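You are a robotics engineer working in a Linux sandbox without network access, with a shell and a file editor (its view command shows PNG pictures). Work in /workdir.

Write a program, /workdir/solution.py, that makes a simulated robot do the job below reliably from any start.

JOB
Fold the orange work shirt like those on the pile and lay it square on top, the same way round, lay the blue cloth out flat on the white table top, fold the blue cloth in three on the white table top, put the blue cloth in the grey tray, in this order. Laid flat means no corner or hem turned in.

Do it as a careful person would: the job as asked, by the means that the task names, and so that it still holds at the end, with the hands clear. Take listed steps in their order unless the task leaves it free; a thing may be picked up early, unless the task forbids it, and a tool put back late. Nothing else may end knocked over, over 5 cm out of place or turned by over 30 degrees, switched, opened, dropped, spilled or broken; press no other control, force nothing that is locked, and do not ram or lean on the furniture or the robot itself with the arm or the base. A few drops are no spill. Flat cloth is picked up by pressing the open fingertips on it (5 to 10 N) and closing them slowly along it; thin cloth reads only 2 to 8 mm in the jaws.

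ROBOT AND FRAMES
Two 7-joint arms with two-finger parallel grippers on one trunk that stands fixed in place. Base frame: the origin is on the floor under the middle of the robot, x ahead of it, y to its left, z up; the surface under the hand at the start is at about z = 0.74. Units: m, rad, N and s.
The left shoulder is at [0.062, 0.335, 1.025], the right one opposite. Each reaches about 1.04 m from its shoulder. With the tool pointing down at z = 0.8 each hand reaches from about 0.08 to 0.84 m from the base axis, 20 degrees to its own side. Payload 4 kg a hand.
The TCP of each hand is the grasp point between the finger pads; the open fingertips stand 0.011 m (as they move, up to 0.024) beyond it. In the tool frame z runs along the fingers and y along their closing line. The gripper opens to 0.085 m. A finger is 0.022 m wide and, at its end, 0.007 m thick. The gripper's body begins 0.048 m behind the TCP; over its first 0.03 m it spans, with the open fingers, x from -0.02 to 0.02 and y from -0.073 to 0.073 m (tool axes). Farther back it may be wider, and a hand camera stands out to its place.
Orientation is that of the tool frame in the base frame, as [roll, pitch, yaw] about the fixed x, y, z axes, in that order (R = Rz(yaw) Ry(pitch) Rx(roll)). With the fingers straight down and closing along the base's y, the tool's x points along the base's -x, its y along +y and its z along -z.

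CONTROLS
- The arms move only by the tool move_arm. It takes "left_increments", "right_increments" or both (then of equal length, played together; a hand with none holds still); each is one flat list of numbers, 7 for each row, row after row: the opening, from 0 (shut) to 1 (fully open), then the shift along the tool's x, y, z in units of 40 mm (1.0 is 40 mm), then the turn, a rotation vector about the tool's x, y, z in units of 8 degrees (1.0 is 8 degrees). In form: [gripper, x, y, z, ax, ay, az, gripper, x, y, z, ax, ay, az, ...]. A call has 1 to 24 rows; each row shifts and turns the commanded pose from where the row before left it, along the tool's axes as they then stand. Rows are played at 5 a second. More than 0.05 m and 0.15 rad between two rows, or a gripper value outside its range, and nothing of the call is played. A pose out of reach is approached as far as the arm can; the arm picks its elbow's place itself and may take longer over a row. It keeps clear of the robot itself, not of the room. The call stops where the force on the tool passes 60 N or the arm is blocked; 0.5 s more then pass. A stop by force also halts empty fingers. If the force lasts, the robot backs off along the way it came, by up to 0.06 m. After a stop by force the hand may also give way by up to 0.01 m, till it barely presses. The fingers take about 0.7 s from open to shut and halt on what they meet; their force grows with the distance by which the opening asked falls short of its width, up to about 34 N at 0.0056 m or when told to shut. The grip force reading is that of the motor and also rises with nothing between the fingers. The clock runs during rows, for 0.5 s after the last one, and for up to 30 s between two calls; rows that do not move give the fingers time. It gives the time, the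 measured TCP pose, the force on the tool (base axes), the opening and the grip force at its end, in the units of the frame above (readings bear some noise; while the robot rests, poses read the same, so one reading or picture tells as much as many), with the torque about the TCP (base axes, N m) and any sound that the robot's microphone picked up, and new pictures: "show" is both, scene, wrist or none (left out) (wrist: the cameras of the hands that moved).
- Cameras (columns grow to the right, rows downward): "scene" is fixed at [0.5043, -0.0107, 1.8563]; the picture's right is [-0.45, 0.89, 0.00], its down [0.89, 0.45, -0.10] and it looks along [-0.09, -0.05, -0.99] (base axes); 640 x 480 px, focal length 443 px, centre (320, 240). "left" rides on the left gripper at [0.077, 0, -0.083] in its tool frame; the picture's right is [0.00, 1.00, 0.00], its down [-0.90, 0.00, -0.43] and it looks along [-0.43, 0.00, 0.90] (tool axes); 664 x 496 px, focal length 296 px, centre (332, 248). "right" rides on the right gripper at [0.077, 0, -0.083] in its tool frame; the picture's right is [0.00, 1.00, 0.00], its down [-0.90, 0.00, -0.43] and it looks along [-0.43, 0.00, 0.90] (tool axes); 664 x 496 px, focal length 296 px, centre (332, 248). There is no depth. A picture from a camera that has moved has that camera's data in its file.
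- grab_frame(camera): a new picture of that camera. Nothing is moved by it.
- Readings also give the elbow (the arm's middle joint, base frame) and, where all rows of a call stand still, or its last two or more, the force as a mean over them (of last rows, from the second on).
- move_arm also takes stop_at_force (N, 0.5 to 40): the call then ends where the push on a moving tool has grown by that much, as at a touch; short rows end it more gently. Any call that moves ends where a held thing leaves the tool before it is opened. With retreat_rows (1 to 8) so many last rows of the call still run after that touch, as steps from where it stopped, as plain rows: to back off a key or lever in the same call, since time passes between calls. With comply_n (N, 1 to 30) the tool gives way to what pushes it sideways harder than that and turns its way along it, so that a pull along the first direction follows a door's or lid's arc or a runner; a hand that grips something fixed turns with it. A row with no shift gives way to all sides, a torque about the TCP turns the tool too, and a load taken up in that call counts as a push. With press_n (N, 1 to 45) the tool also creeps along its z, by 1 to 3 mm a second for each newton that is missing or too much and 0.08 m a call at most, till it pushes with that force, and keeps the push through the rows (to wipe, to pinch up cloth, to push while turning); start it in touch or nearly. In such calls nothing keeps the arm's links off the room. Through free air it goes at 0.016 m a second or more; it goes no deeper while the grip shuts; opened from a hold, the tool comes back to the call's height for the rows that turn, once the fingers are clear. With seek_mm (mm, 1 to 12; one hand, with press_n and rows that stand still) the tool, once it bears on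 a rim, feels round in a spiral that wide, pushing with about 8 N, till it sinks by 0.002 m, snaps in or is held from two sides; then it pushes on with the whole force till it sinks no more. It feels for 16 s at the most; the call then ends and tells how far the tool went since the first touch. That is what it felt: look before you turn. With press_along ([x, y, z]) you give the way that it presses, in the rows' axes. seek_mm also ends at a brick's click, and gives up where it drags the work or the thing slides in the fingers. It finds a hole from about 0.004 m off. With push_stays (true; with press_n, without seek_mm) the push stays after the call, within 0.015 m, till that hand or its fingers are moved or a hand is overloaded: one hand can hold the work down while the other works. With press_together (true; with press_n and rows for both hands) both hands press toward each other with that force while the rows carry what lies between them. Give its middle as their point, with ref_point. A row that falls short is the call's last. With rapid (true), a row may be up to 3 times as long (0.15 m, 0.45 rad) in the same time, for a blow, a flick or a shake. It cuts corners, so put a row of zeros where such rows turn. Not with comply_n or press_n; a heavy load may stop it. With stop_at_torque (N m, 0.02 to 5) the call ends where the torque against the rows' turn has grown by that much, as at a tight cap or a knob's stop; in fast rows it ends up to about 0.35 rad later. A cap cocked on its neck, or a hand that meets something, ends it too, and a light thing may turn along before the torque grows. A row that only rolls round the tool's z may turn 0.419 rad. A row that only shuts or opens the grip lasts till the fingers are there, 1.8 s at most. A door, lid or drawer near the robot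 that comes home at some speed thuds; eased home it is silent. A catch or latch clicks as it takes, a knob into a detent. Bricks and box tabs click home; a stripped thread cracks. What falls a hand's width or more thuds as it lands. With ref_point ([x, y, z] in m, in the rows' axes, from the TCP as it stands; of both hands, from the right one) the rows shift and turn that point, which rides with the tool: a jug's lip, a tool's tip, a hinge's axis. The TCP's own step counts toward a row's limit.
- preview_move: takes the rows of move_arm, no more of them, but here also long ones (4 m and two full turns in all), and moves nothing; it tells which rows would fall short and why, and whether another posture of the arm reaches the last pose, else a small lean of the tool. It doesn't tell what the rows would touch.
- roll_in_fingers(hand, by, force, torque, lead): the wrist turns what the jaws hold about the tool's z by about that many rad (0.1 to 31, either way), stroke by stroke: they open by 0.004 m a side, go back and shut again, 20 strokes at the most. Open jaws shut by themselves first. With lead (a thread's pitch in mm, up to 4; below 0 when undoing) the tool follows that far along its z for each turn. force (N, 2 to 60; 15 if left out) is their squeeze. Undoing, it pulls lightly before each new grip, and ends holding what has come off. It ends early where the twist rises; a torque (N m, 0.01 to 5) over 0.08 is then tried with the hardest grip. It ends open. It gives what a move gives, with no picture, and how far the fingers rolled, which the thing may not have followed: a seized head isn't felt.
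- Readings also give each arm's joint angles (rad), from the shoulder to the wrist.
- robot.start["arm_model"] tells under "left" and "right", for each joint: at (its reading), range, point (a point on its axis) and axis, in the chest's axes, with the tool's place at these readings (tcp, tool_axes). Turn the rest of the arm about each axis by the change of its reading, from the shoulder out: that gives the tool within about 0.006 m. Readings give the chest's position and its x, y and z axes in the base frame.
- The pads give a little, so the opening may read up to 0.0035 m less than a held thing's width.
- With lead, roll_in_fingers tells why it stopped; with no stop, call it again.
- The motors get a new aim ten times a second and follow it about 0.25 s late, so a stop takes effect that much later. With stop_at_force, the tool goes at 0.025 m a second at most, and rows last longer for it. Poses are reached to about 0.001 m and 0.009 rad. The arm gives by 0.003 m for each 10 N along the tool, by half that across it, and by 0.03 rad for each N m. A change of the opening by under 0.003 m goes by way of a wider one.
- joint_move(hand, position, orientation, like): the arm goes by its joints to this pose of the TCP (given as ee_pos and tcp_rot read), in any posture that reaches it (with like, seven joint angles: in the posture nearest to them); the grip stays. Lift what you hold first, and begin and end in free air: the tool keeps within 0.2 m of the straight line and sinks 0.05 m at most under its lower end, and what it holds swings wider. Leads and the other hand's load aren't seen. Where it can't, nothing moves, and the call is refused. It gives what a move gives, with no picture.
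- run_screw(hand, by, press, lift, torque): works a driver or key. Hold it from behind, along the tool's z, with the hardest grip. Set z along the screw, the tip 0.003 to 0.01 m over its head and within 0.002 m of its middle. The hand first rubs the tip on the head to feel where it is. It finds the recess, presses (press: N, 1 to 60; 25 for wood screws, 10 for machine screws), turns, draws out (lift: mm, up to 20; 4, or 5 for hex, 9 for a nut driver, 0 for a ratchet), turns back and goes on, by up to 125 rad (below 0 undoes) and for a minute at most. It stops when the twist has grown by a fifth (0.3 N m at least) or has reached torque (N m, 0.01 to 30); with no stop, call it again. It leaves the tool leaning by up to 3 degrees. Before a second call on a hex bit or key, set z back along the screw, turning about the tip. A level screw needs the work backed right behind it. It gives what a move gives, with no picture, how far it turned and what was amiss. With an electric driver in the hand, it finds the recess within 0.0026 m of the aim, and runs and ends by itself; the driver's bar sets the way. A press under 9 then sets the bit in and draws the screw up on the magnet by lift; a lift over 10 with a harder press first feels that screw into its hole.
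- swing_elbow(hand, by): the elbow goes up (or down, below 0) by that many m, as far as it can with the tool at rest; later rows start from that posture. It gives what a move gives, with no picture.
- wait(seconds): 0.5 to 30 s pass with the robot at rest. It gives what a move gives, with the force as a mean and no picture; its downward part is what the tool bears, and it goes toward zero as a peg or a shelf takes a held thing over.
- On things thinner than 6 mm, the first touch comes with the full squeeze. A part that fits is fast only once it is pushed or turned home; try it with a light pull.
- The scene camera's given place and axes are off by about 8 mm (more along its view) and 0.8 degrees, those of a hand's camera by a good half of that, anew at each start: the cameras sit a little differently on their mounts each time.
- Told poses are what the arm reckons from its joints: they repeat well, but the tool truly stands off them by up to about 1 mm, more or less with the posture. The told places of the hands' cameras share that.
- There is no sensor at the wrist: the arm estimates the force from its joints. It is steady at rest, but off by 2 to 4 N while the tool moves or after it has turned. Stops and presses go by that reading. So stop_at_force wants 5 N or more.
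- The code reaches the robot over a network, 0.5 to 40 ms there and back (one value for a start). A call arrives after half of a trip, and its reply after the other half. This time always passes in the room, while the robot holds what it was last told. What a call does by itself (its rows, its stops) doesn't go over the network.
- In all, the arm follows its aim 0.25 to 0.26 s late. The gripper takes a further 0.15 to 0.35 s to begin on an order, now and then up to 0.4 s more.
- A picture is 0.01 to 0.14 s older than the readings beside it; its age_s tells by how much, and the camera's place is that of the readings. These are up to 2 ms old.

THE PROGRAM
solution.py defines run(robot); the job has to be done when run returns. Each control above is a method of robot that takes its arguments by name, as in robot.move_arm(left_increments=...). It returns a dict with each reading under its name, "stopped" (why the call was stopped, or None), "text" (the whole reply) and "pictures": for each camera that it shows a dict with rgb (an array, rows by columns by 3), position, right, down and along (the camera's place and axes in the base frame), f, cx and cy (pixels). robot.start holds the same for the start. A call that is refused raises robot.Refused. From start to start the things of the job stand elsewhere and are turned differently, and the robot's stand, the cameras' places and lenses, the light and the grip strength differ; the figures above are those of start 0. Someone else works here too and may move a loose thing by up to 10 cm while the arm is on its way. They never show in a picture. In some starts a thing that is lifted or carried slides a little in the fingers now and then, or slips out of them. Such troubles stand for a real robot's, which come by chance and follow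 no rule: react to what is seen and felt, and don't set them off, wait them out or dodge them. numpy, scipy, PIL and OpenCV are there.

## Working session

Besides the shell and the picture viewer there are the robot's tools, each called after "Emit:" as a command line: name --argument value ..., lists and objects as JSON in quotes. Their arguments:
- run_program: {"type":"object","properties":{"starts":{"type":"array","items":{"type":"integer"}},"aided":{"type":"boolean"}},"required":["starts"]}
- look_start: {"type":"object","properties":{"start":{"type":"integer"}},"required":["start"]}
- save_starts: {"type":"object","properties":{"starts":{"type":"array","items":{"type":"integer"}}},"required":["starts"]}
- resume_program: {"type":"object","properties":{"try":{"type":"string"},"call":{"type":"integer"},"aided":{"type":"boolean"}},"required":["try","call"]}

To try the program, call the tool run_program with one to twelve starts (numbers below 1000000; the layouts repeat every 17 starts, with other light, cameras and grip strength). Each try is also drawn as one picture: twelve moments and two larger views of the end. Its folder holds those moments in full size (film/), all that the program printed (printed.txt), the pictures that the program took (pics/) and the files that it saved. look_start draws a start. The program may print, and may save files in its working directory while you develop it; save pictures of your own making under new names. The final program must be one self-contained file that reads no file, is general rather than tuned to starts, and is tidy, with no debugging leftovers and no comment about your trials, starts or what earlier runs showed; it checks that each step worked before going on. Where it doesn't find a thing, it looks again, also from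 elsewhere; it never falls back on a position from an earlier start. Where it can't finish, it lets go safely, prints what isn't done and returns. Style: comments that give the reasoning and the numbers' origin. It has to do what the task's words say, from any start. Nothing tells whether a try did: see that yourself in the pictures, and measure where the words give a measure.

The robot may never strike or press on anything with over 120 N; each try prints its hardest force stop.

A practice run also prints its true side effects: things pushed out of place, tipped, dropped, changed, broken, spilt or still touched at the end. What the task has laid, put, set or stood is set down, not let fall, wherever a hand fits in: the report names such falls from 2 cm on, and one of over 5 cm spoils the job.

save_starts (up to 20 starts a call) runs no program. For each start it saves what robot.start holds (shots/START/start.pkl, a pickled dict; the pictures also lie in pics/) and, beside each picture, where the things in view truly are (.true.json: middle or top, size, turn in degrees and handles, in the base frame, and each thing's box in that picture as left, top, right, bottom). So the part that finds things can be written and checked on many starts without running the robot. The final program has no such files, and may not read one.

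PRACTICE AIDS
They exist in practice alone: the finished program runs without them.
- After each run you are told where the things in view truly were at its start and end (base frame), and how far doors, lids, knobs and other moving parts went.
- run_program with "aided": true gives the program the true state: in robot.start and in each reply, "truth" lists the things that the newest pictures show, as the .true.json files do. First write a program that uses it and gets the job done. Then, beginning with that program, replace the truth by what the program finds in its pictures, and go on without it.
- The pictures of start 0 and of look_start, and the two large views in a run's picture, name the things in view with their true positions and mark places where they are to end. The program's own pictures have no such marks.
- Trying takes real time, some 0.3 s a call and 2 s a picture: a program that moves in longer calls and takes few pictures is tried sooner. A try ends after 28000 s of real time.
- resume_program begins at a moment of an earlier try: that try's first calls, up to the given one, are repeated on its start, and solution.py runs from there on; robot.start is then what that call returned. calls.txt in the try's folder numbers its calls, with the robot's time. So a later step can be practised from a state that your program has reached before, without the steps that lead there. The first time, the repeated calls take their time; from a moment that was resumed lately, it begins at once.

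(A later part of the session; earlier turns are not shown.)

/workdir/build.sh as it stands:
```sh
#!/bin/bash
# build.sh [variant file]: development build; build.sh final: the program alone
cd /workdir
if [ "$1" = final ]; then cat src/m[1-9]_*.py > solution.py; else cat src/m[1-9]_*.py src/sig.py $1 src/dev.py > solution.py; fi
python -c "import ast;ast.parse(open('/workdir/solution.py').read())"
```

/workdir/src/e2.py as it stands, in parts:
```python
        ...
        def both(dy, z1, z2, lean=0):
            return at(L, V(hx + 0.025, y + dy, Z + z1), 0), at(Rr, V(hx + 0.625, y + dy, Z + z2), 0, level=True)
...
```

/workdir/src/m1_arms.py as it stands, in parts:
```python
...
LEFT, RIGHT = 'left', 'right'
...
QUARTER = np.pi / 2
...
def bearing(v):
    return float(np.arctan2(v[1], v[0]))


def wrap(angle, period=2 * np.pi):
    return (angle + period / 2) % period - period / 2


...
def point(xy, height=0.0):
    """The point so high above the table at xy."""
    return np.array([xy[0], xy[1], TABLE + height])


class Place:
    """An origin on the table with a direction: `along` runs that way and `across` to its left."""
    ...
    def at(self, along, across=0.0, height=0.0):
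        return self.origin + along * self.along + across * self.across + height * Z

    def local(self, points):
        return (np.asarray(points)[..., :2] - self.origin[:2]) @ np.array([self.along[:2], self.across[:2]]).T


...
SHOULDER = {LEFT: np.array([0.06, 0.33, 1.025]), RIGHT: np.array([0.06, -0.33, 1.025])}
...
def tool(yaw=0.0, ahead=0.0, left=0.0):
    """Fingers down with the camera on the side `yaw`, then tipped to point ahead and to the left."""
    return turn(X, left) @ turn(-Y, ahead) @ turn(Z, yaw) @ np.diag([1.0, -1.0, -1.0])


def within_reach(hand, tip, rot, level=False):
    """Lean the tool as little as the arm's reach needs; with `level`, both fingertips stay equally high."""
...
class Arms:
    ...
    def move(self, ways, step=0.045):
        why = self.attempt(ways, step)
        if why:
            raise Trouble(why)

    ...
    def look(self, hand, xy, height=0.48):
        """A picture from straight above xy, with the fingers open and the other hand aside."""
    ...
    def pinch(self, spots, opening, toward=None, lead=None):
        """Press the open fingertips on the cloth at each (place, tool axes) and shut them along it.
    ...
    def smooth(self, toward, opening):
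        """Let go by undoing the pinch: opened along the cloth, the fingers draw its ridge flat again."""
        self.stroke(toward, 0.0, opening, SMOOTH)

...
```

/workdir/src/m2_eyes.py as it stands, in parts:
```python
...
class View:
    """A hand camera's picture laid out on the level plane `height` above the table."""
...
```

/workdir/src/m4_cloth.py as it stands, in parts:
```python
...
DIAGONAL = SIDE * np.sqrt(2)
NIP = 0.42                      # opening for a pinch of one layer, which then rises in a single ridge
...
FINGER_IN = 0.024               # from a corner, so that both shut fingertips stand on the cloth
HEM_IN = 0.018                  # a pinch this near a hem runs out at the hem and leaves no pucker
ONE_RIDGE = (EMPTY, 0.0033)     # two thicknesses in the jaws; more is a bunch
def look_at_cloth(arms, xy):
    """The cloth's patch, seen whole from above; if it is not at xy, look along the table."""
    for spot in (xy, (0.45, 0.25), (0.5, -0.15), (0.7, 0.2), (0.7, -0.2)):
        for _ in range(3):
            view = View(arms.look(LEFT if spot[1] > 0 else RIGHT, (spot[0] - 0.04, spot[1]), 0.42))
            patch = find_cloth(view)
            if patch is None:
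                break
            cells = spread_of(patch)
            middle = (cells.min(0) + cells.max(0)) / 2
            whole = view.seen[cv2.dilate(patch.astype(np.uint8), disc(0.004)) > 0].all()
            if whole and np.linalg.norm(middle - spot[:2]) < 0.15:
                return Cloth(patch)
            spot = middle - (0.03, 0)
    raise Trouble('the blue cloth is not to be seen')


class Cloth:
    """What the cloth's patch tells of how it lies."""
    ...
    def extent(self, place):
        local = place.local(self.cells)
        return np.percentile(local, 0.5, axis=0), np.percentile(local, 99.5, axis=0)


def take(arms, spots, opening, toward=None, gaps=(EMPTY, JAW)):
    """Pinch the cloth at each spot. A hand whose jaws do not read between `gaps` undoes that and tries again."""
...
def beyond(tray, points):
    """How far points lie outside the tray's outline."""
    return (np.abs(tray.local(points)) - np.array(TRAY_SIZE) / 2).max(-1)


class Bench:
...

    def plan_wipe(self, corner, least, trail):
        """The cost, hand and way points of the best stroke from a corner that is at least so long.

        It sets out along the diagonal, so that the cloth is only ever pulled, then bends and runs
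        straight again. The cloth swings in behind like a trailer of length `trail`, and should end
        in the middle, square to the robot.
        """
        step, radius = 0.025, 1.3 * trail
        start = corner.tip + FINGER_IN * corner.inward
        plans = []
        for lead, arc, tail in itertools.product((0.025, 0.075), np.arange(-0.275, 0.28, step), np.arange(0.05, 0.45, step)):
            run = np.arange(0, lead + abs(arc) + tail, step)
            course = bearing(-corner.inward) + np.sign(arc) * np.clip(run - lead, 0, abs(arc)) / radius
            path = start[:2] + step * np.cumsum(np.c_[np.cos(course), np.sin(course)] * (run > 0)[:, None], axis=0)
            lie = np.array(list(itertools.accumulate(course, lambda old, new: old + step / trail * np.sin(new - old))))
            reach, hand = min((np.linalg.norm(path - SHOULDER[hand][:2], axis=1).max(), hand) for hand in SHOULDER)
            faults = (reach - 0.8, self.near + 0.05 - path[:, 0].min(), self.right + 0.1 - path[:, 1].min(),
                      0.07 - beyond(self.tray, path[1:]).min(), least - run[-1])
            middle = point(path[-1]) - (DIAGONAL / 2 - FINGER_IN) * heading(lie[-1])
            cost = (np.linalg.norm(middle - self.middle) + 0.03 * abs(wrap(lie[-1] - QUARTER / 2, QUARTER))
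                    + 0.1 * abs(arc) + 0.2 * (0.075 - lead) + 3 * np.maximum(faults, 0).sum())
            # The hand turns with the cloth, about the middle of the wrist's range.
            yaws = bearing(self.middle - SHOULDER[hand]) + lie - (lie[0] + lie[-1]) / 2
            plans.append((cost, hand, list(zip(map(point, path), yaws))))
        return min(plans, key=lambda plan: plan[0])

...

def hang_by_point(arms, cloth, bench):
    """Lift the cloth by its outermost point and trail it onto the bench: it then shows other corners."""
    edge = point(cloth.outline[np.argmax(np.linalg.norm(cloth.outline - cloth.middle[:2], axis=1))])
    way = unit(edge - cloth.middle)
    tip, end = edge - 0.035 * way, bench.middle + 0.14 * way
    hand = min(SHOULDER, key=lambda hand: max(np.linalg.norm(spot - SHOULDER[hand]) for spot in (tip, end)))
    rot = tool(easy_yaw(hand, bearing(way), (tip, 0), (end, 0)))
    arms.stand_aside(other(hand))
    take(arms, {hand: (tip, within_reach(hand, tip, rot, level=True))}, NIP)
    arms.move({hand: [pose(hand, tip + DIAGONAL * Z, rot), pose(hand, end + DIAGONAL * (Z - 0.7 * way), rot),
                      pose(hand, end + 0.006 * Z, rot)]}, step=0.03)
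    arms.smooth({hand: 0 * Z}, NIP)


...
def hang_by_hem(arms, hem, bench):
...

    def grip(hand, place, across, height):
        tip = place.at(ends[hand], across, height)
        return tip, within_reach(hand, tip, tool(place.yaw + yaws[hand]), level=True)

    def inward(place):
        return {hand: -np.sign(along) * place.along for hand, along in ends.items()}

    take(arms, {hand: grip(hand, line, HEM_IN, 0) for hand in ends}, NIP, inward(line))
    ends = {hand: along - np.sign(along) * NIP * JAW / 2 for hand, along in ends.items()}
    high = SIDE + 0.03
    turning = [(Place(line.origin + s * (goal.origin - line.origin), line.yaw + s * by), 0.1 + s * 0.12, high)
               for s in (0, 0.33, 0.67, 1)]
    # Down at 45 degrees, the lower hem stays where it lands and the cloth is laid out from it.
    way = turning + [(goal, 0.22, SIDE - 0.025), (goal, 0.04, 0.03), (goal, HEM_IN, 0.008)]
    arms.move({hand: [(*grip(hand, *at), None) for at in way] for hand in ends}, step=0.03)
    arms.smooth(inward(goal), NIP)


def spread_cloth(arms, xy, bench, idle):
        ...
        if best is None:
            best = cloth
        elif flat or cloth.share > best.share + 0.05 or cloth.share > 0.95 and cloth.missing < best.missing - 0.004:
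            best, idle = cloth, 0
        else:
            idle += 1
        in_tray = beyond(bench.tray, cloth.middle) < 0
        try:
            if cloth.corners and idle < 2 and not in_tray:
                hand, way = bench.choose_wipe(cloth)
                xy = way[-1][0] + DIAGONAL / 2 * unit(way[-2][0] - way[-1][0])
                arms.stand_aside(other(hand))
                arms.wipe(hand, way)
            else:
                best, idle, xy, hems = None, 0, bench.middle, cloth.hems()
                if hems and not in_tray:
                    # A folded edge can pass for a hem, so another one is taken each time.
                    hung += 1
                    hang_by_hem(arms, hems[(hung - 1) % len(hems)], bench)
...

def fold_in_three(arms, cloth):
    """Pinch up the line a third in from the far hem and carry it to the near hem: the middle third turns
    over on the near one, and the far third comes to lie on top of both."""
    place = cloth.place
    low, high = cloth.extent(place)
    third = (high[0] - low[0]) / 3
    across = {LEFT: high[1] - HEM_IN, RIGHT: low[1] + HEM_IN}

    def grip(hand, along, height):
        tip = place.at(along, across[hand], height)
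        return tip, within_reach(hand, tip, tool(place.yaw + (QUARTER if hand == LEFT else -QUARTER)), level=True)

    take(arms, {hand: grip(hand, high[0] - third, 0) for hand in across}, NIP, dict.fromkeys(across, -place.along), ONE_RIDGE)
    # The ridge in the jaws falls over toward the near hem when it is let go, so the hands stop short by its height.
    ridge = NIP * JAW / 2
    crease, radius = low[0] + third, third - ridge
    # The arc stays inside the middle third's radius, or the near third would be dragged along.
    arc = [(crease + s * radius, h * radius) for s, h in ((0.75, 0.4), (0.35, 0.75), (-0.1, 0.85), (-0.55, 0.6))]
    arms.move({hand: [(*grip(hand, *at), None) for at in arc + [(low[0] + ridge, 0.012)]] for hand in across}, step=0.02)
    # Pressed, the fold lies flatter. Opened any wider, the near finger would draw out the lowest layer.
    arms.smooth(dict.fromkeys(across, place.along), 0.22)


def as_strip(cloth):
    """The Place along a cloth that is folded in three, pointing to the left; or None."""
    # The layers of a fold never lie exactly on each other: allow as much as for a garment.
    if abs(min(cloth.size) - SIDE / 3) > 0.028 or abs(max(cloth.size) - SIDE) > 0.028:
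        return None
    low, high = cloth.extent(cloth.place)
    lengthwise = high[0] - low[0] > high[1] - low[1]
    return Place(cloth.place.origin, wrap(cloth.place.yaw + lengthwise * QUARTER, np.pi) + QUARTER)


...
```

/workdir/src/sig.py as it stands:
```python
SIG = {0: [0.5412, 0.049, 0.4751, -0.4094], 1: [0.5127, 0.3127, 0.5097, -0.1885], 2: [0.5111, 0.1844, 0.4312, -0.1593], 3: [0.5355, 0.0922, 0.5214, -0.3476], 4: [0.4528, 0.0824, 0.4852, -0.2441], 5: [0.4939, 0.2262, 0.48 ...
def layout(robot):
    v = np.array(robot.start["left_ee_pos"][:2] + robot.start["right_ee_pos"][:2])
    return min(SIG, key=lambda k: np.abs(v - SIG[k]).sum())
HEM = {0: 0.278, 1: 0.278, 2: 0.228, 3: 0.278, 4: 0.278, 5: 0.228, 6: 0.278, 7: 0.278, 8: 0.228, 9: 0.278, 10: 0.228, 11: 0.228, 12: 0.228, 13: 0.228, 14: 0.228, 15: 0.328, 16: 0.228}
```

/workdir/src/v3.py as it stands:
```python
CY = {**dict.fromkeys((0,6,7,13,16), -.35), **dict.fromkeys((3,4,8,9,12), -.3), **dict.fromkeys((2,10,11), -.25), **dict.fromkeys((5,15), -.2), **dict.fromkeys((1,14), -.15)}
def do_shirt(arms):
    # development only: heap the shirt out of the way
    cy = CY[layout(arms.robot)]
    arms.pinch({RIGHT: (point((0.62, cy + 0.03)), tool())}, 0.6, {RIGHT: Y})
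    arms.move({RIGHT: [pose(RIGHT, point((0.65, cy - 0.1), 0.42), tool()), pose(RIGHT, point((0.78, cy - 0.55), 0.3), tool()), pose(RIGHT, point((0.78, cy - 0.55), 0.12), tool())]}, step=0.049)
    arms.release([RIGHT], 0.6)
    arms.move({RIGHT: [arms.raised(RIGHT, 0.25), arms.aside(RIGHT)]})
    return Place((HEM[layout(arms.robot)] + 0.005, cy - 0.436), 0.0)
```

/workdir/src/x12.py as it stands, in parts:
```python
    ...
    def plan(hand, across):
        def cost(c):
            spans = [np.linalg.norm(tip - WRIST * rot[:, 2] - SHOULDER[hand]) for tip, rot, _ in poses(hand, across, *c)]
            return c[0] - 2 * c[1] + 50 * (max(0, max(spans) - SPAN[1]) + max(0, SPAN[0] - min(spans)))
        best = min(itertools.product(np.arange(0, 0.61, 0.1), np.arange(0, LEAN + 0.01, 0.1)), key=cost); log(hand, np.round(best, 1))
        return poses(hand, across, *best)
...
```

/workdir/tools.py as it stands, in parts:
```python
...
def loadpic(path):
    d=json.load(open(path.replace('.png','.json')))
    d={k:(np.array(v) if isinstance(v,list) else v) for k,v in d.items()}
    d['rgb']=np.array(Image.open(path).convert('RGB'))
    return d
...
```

View /workdir/tmp/m.jpg

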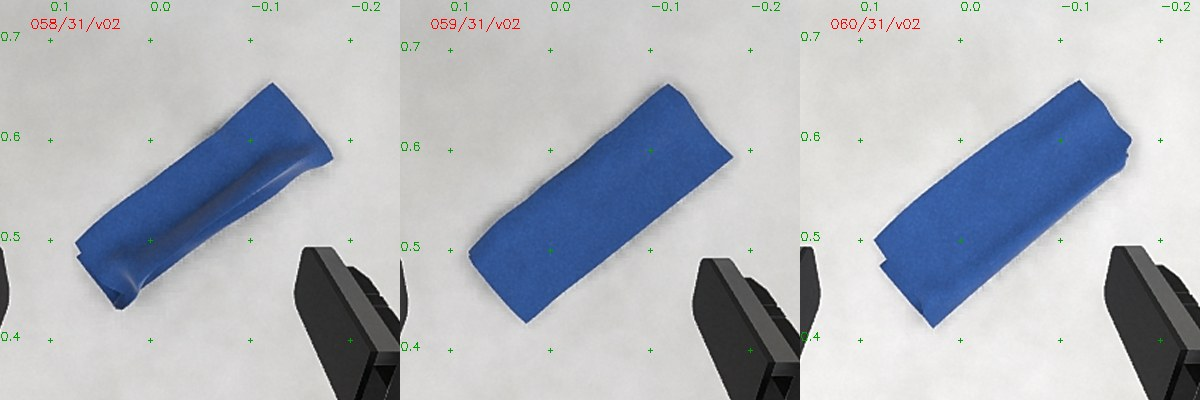

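```bash
cd /workdir && python - <<'E'
s=open('src/m4_cloth.py').read()
a=s.index("def fold_in_three"); b=s.index("def as_strip")
s=s[:a]+'''def fold_in_three(arms, cloth):
    """Pinch up the line a third in from the far hem and carry it to the near hem: the middle third turns
    over on the near one, and the far third comes to lie on top of both."""
    place = cloth.place
    low, high = cloth.extent(place)
    third = (high[0] - low[0]) / 3
    crease = low[0] + third
    across = {LEFT: high[1] - HEM_IN, RIGHT: low[1] + HEM_IN}

    def grip(hand, along, height, taut=0.0):
        tip = place.at(along, across[hand] + np.sign(across[hand]) * taut, height)
        return tip, within_reach(hand, tip, tool(place.yaw + (QUARTER if hand == LEFT else -QUARTER)), level=True)

    # The finger that stays creeps a little, so the ridge forms 0.003 nearer than the pinch's middle.
    take(arms, {hand: grip(hand, high[0] - third + 0.003, 0) for hand in across}, NIP,
         dict.fromkeys(across, -place.along), ONE_RIDGE)
    ways = {}
    for hand in across:
        # The cloth is stiff enough to shove the near third along, so the middle third is kept straight:
        # the fingers go round the crease on a full arc, and 0.004 outward (about 5 N) so that it does not sag.
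        radius = place.local(arms.tip(hand))[0] - crease
        arc = [(crease + radius * np.cos(angle), radius * np.sin(angle), 0.004) for angle in (0.85, 1.3, 1.75, 2.3)]
        way = [(crease + 1.04 * radius, 0.5 * radius)] + arc + [(crease - radius - 0.001, 0.014, 0.004)]
        ways[hand] = [(*grip(hand, *at), None) for at in way]
    arms.move(ways, step=0.02)
    # Opened under pressure, the near finger lays the ridge over onto the near hem. Any wider, it would
    # draw out the lowest layer.
    arms.smooth(dict.fromkeys(across, place.along), 0.22)


'''+s[b:]
s=s.replace("HEM_IN = 0.018                  # a pinch this near a hem runs out at the hem and leaves no pucker","HEM_IN = 0.01                   # half a finger's width: such a pinch runs out at the hem and leaves no pucker")
s=s.replace("take(arms, {hand: grip(hand, line, HEM_IN, 0) for hand in ends}, NIP, inward(line))","take(arms, {hand: grip(hand, line, 2 * HEM_IN, 0) for hand in ends}, NIP, inward(line))")
s=s.replace("(goal, 0.04, 0.03), (goal, HEM_IN, 0.008)]","(goal, 0.04, 0.03), (goal, 2 * HEM_IN, 0.008)]")

a=s.index("    def plan_wipe"); b=s.index("def hang_by_point")
s=s[:a]+'''    def trespass(self, path):
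        """How far a fingertip's path strays toward the table's edge, the pile or the tray, or out of
        reach; and the hand that reaches it better."""
        reach, hand = min((np.linalg.norm(path - SHOULDER[hand][:2], axis=1).max(), hand) for hand in SHOULDER)
        faults = (reach - 0.8, self.near + 0.04 - path[:, 0].min(), self.right + 0.08 - path[:, 1].min(),
                  0.06 - beyond(self.tray, path).min())
        return np.maximum(faults, 0).sum(), hand

    def plan_wipe(self, corner, least, trail, then):
        """The cost, hand and way points of the best stroke from a corner that should be at least so long.

        It sets out along the diagonal, so that the cloth is only ever pulled, then bends and runs
        straight again. The cloth swings in behind like a trailer of length `trail`. It should end in
        the middle, square to the robot, and with room for a stroke along the points `then`.
        """
        step, radius = 0.025, 1.3 * trail
        start = corner.tip + FINGER_IN * corner.inward
        then = Place(start, bearing(-corner.inward)).local(then)
        plans = []
        for lead, arc, tail in itertools.product((0.025, 0.075), np.arange(-0.275, 0.28, step), np.arange(0.05, 0.45, step)):
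            run = np.arange(0, lead + abs(arc) + tail, step)
            course = bearing(-corner.inward) + np.sign(arc) * np.clip(run - lead, 0, abs(arc)) / radius
            path = start[:2] + step * np.cumsum(np.c_[np.cos(course), np.sin(course)] * (run > 0)[:, None], axis=0)
            lie = np.array(list(itertools.accumulate(course, lambda old, new: old + step / trail * np.sin(new - old))))
            end = Place(path[-1], lie[-1])
            # A corner may lie in a bad place; it is the way out of there that counts.
            fault, hand = self.trespass(path[2:])
            later, _ = self.trespass(np.array([end.at(*spot)[:2] for spot in then]))
            cost = (30 * fault + 3 * max(least - run[-1], 0) + later
                    + np.linalg.norm(end.at(FINGER_IN - DIAGONAL / 2) - self.middle)
                    + 0.03 * abs(wrap(lie[-1] - QUARTER / 2, QUARTER)) + 0.1 * abs(arc) + 0.2 * (0.075 - lead))
            # The hand turns with the cloth, about the middle of the wrist's range.
            yaws = bearing(self.middle - SHOULDER[hand]) + lie - (lie[0] + lie[-1]) / 2
            plans.append((cost, fault, hand, list(zip(map(point, path), yaws))))
        return min(plans, key=lambda plan: plan[0])

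    def choose_wipe(self, cloth):
        """The hand and way points of the stroke that does the most good; None if no corner offers one."""
        # A heap follows any bend. An open square turns about a point 0.23 behind its corner, and
        # it wrinkles on a tighter one.
        trail = 0.07 if cloth.share < 0.6 else 0.23
        needs = []
        for corner in cloth.corners:
            # A stroke takes out the slack along its diagonal, and best that next to its corner.
            slack = DIAGONAL - np.ptp(cloth.outline @ corner.inward[:2])
            short = DIAGONAL / 2 - (cloth.middle - corner.tip) @ corner.inward
            # While much is hidden, the pull from a corner whose hems already lie straight runs through all of it.
            gain = 2 * slack + 3 * short + 2 * corner.straight * (cloth.share < 0.85)
            needs.append((gain - 0.2 * max(corner.doubt - 2, 0), 0.05 + 1.5 * slack, corner))
        choices = []
        for gain, least, corner in needs:
            # In an open square, the neediest corner keeps its place when another one is drawn.
            _, length, neediest = max(needs, key=lambda need: need[0])
            then = [neediest.tip - share * length * neediest.inward for share in (0, 0.5, 1)]
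            if neediest is corner or cloth.share < 0.6:
                then = [corner.tip + FINGER_IN * corner.inward]
            cost, fault, hand, way = self.plan_wipe(corner, least, trail, then)
            if fault < 0.025:
                choices.append((cost - gain, hand, way))
        return min(choices, key=lambda choice: choice[0])[1:] if choices else None


'''+s[b:]
s=s.replace("""            if cloth.corners and idle < 2 and not in_tray:
                hand, way = bench.choose_wipe(cloth)
""","""            stroke = bench.choose_wipe(cloth) if idle < 2 and not in_tray else None
            if stroke:
                hand, way = stroke
""")
s=s.replace("""        for _ in range(3):
            view = View(arms.look(LEFT if spot[1] > 0 else RIGHT, (spot[0] - 0.04, spot[1]), 0.42))""","""        for again in range(2):
            view = View(arms.look(LEFT if spot[1] > 0 else RIGHT, (spot[0] - 0.04, spot[1]), 0.42))""")
s=s.replace("""            if whole and np.linalg.norm(middle - spot[:2]) < 0.15:
                return Cloth(patch)
            spot = middle - (0.03, 0)
""","""            if again or whole and np.linalg.norm(middle - spot[:2]) < 0.15:
                return Cloth(patch)
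            spot = middle - (0.03, 0)
""")
open('src/m4_cloth.py','w').write(s)
s=open('src/v3.py').read()
s=s.replace("""    arms.pinch({RIGHT: (point((0.62, cy + 0.03)), tool())}, 0.6, {RIGHT: Y})
""","""    take(arms, {RIGHT: (point((0.6, cy + 0.03)), tool())}, 0.7, {RIGHT: Y})
""")
open('src/v3.py','w').write(s)
E
cat > t_plan.py <<'E'
# offline: plan wipes on stored pictures: t_plan.py pic hem cy trayx trayy trayyaw ...
import sys,time,numpy as np
from tools import *
g={}; exec(''.join(open(f'/workdir/src/m{k}').read() for k in ('1_arms.py','2_eyes.py','3_shirt.py','4_cloth.py')),g)
for a in sys.argv[1:]:
    f,hem,cy,tx,ty,tyaw=a.split(':'); r,s,v=f.split('/')
    c=g['Cloth'](g['find_cloth'](g['View'](loadpic(f'runs/{r}_start{s}/{v}.png'))))
    b=g['Bench'](g['Place']((float(hem)+0.005,float(cy)-0.436),0),g['Place']((float(tx),float(ty)),np.radians(float(tyaw))))
    t=time.time(); w=b.choose_wipe(c)
    print(f,np.round(b.middle[:2],2),None if w is None else (w[0],[np.round(p[0][:2],2).tolist() for p in w[1][:-1:3]+w[1][-1:]]),round(time.time()-t,1),'s')
E
python t_plan.py 054/27/v03:0.228:-0.25:0.53:0.23:90 054/27/v04:0.228:-0.25:0.53:0.23:90 054/22/v03:0.228:-0.2:0.64:0.294:0 054/22/v04:0.228:-0.2:0.64:0.294:0 054/31/v03:0.228:-0.15:0.677:0.355:4 054/31/v04:0.228:-0.15:0.677:0.355:4 054/31/v05:0.228:-0.15:0.677:0.355:4 054/19/v03:0.228:-0.25:0.591:0.444:8
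```

```text
054/27/v03 [ 0.47 -0.17] ('right', [[0.36, 0.06], [0.31, -0.0], [0.3, -0.07], [0.35, -0.13], [0.42, -0.15], [0.49, -0.18], [0.56, -0.2], [0.61, -0.22]]) 0.1 s
054/27/v04 [ 0.47 -0.17] ('right', [[0.6, -0.21], [0.67, -0.24], [0.69, -0.25]]) 0.3 s
054/22/v03 [ 0.47 -0.06] ('left', [[0.36, 0.1], [0.31, 0.04], [0.3, -0.03], [0.35, -0.09], [0.42, -0.09], [0.48, -0.05], [0.54, 0.01], [0.59, 0.06]]) 0.2 s
054/22/v04 [ 0.47 -0.06] ('left', [[0.32, 0.05], [0.26, 0.11], [0.24, 0.12]]) 0.3 s
054/31/v03 [ 0.47 -0.06] ('right', [[0.36, 0.15], [0.33, 0.08], [0.36, 0.01], [0.42, -0.03], [0.48, -0.07], [0.55, -0.12], [0.61, -0.16]]) 0.2 s
054/31/v04 [ 0.47 -0.06] ('left', [[0.37, -0.01], [0.3, 0.01], [0.25, 0.02]]) 0.3 s
054/31/v05 [ 0.47 -0.06] ('left', [[0.38, 0.05], [0.31, 0.07], [0.29, 0.07]]) 0.5 s
054/19/v03 [ 0.47 -0.06] ('left', [[0.48, 0.14], [0.54, 0.11], [0.57, 0.05], [0.55, -0.02], [0.48, -0.06], [0.42, -0.11], [0.36, -0.15], [0.34, -0.16]]) 0.2 s
```

```bash
cd /workdir && ./build.sh src/v3.py
```

```text
(no output)
```

Emit:
run_program --starts '[61,39,53,49]' --aided true

```text
start 61: the program ran to its end; ended at 239 s after 98 calls; force stops 0; side effects: none; picture: runs/061_start61/film.png
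truly, at the start (base frame, m): orange work shirt middle [0.595, -0.25, 0.742], its own corners (two of the hem, then the upper outer ends) [[0.228, -0.001, 0.742], [0.228, -0.499, 0.742], [0.777, -0.612, 0.741], [0.777, 0.112, 0.741]], the middle of its top edge [0.909, -0.25, 0.742], 100% lying open; blue cloth middle [0.368, 0.157, 0.754], its own corners [[0.287, 0.232, 0.742], [0.334, 0.155, 0.741], [0.346, 0.034, 0.741], [0.442, 0.134, 0.787]], 39% lying open; white table top top [0.58, -0.25, 0.74], turned -90.0 degrees; wash tray top [0.53, 0.23, 0.744], turned -90.0 degrees; grey tray middle [0.53, 0.23, 0.757], turned -90.0 degrees
truly, at the end (base frame, m): blue cloth middle [0.534, 0.232, 0.752], its own corners [[0.545, 0.359, 0.745], [0.487, 0.111, 0.745], [0.545, 0.095, 0.747], [0.572, 0.354, 0.751]], 34% lying open; white table top top [0.58, -0.25, 0.74], turned -90.0 degrees; wash tray top [0.53, 0.23, 0.744], turned -90.0 degrees; grey tray middle [0.53, 0.23, 0.757], turned -90.0 degrees; folded orange work shirt middle [0.387, -0.686, 0.769], turned -89.0 degrees; folded orange work shirt middle [0.405, -0.693, 0.749], turned -91.0 degrees
Trying again: stopped in row 5 (right hand): the held thing left the tool; the commanded pose is now the measured one

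start 39: the program ran to its end; ended at 419 s after 163 calls; force stops 0; side effects: none; picture: runs/061_start39/film.png
truly, at the start (base frame, m): orange work shirt middle [0.595, -0.2, 0.742], its own corners (two of the hem, then the upper outer ends) [[0.228, 0.049, 0.742], [0.228, -0.449, 0.742], [0.777, -0.562, 0.741], [0.777, 0.162, 0.741]], the middle of its top edge [0.909, -0.2, 0.742], 100% lying open; blue cloth middle [0.369, 0.207, 0.753], its own corners [[0.287, 0.282, 0.742], [0.334, 0.205, 0.741], [0.346, 0.084, 0.741], [0.502, 0.187, 0.741]], 43% lying open; white table top top [0.58, -0.2, 0.74], turned -90.0 degrees; wash tray top [0.64, 0.294, 0.744], turned -1.0 degrees; grey tray middle [0.64, 0.294, 0.757], turned -1.0 degrees
truly, at the end (base frame, m): orange work shirt middle [0.776, -0.731, 0.773], its own corners (two of the hem, then the upper outer ends) [[0.722, -0.502, 0.749], [0.597, -0.589, 0.748], [0.776, -0.654, 0.741], [0.785, -0.623, 0.741]], the middle of its top edge [0.877, -0.773, 0.742], 18% lying open; blue cloth middle [0.349, 0.243, 0.745], its own corners [[0.172, 0.227, 0.754], [0.39, 0.101, 0.741], [0.451, 0.196, 0.741], [0.336, 0.424, 0.751]], 84% lying open; white table top top [0.58, -0.2, 0.74], turned -90.0 degrees; wash tray top [0.642, 0.294, 0.744], turned -1.0 degrees; folded orange work shirt middle [0.387, -0.636, 0.769], turned -89.0 degrees; folded orange work shirt middle [0.405, -0.643, 0.749], turned -91.0 degrees; grey tray middle [0.642, 0.294, 0.757], turned -1.0 degrees
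Not done: the cloth would not lie flat

start 53: the program ran to its end; ended at 167 s after 66 calls; force stops 0; side effects: none; picture: runs/061_start53/film.png
truly, at the start (base frame, m): orange work shirt middle [0.595, -0.25, 0.742], its own corners (two of the hem, then the upper outer ends) [[0.228, -0.001, 0.742], [0.228, -0.499, 0.742], [0.777, -0.612, 0.741], [0.777, 0.112, 0.741]], the middle of its top edge [0.909, -0.25, 0.742], 100% lying open; blue cloth middle [0.369, 0.157, 0.753], its own corners [[0.287, 0.232, 0.742], [0.334, 0.155, 0.741], [0.346, 0.034, 0.741], [0.502, 0.137, 0.741]], 43% lying open; white table top top [0.58, -0.25, 0.74], turned -90.0 degrees; wash tray top [0.591, 0.444, 0.744], turned -172.0 degrees
truly, at the end (base frame, m): orange work shirt middle [0.773, -0.783, 0.773], its own corners (two of the hem, then the upper outer ends) [[0.766, -0.577, 0.749], [0.601, -0.654, 0.742], [0.789, -0.666, 0.741], [0.761, -0.632, 0.752]], the middle of its top edge [0.861, -0.839, 0.741], 17% lying open; blue cloth middle [0.58, 0.447, 0.748], its own corners [[0.45, 0.409, 0.747], [0.708, 0.423, 0.752], [0.706, 0.493, 0.745], [0.465, 0.484, 0.745]], 36% lying open; white table top top [0.58, -0.25, 0.74], turned -90.0 degrees; wash tray top [0.589, 0.443, 0.744], turned -175.0 degrees; folded orange work shirt middle [0.387, -0.686, 0.769], turned -89.0 degrees; grey tray middle [0.589, 0.443, 0.757], turned -175.0 degrees; folded orange work shirt middle [0.405, -0.693, 0.749], turned -91.0 degrees

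start 49: the program ran to its end; ended at 204 s after 75 calls; force stops 0; side effects: none; picture: runs/061_start49/film.png
truly, at the start (base frame, m): orange work shirt middle [0.695, -0.2, 0.742], its own corners (two of the hem, then the upper outer ends) [[0.328, 0.049, 0.742], [0.328, -0.449, 0.742], [0.877, -0.562, 0.741], [0.877, 0.162, 0.741]], the middle of its top edge [1.009, -0.2, 0.742], 100% lying open; blue cloth middle [0.468, 0.207, 0.754], its own corners [[0.387, 0.282, 0.742], [0.434, 0.205, 0.741], [0.446, 0.084, 0.741], [0.542, 0.184, 0.787]], 39% lying open; white table top top [0.68, -0.2, 0.74], turned -90.0 degrees; wash tray top [0.63, 0.28, 0.744], turned -90.0 degrees; grey tray middle [0.63, 0.28, 0.757], turned -90.0 degrees
truly, at the end (base frame, m): orange work shirt middle [0.785, -0.642, 0.769], its own corners (two of the hem, then the upper outer ends) [[0.782, -0.609, 0.755], [0.689, -0.554, 0.749], [0.722, -0.447, 0.741], [0.729, -0.529, 0.75]], the middle of its top edge [0.768, -0.515, 0.751], 20% lying open; blue cloth middle [0.634, 0.265, 0.75], its own corners [[0.634, 0.148, 0.745], [0.66, 0.136, 0.754], [0.659, 0.398, 0.748], [0.636, 0.392, 0.745]], 38% lying open; white table top top [0.68, -0.2, 0.74], turned -90.0 degrees; wash tray top [0.63, 0.28, 0.744], turned -90.0 degrees; folded orange work shirt middle [0.487, -0.636, 0.769], turned -89.0 degrees; folded orange work shirt middle [0.505, -0.643, 0.749], turned -91.0 degrees; grey tray middle [0.63, 0.28, 0.757], turned -90.0 degrees
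```

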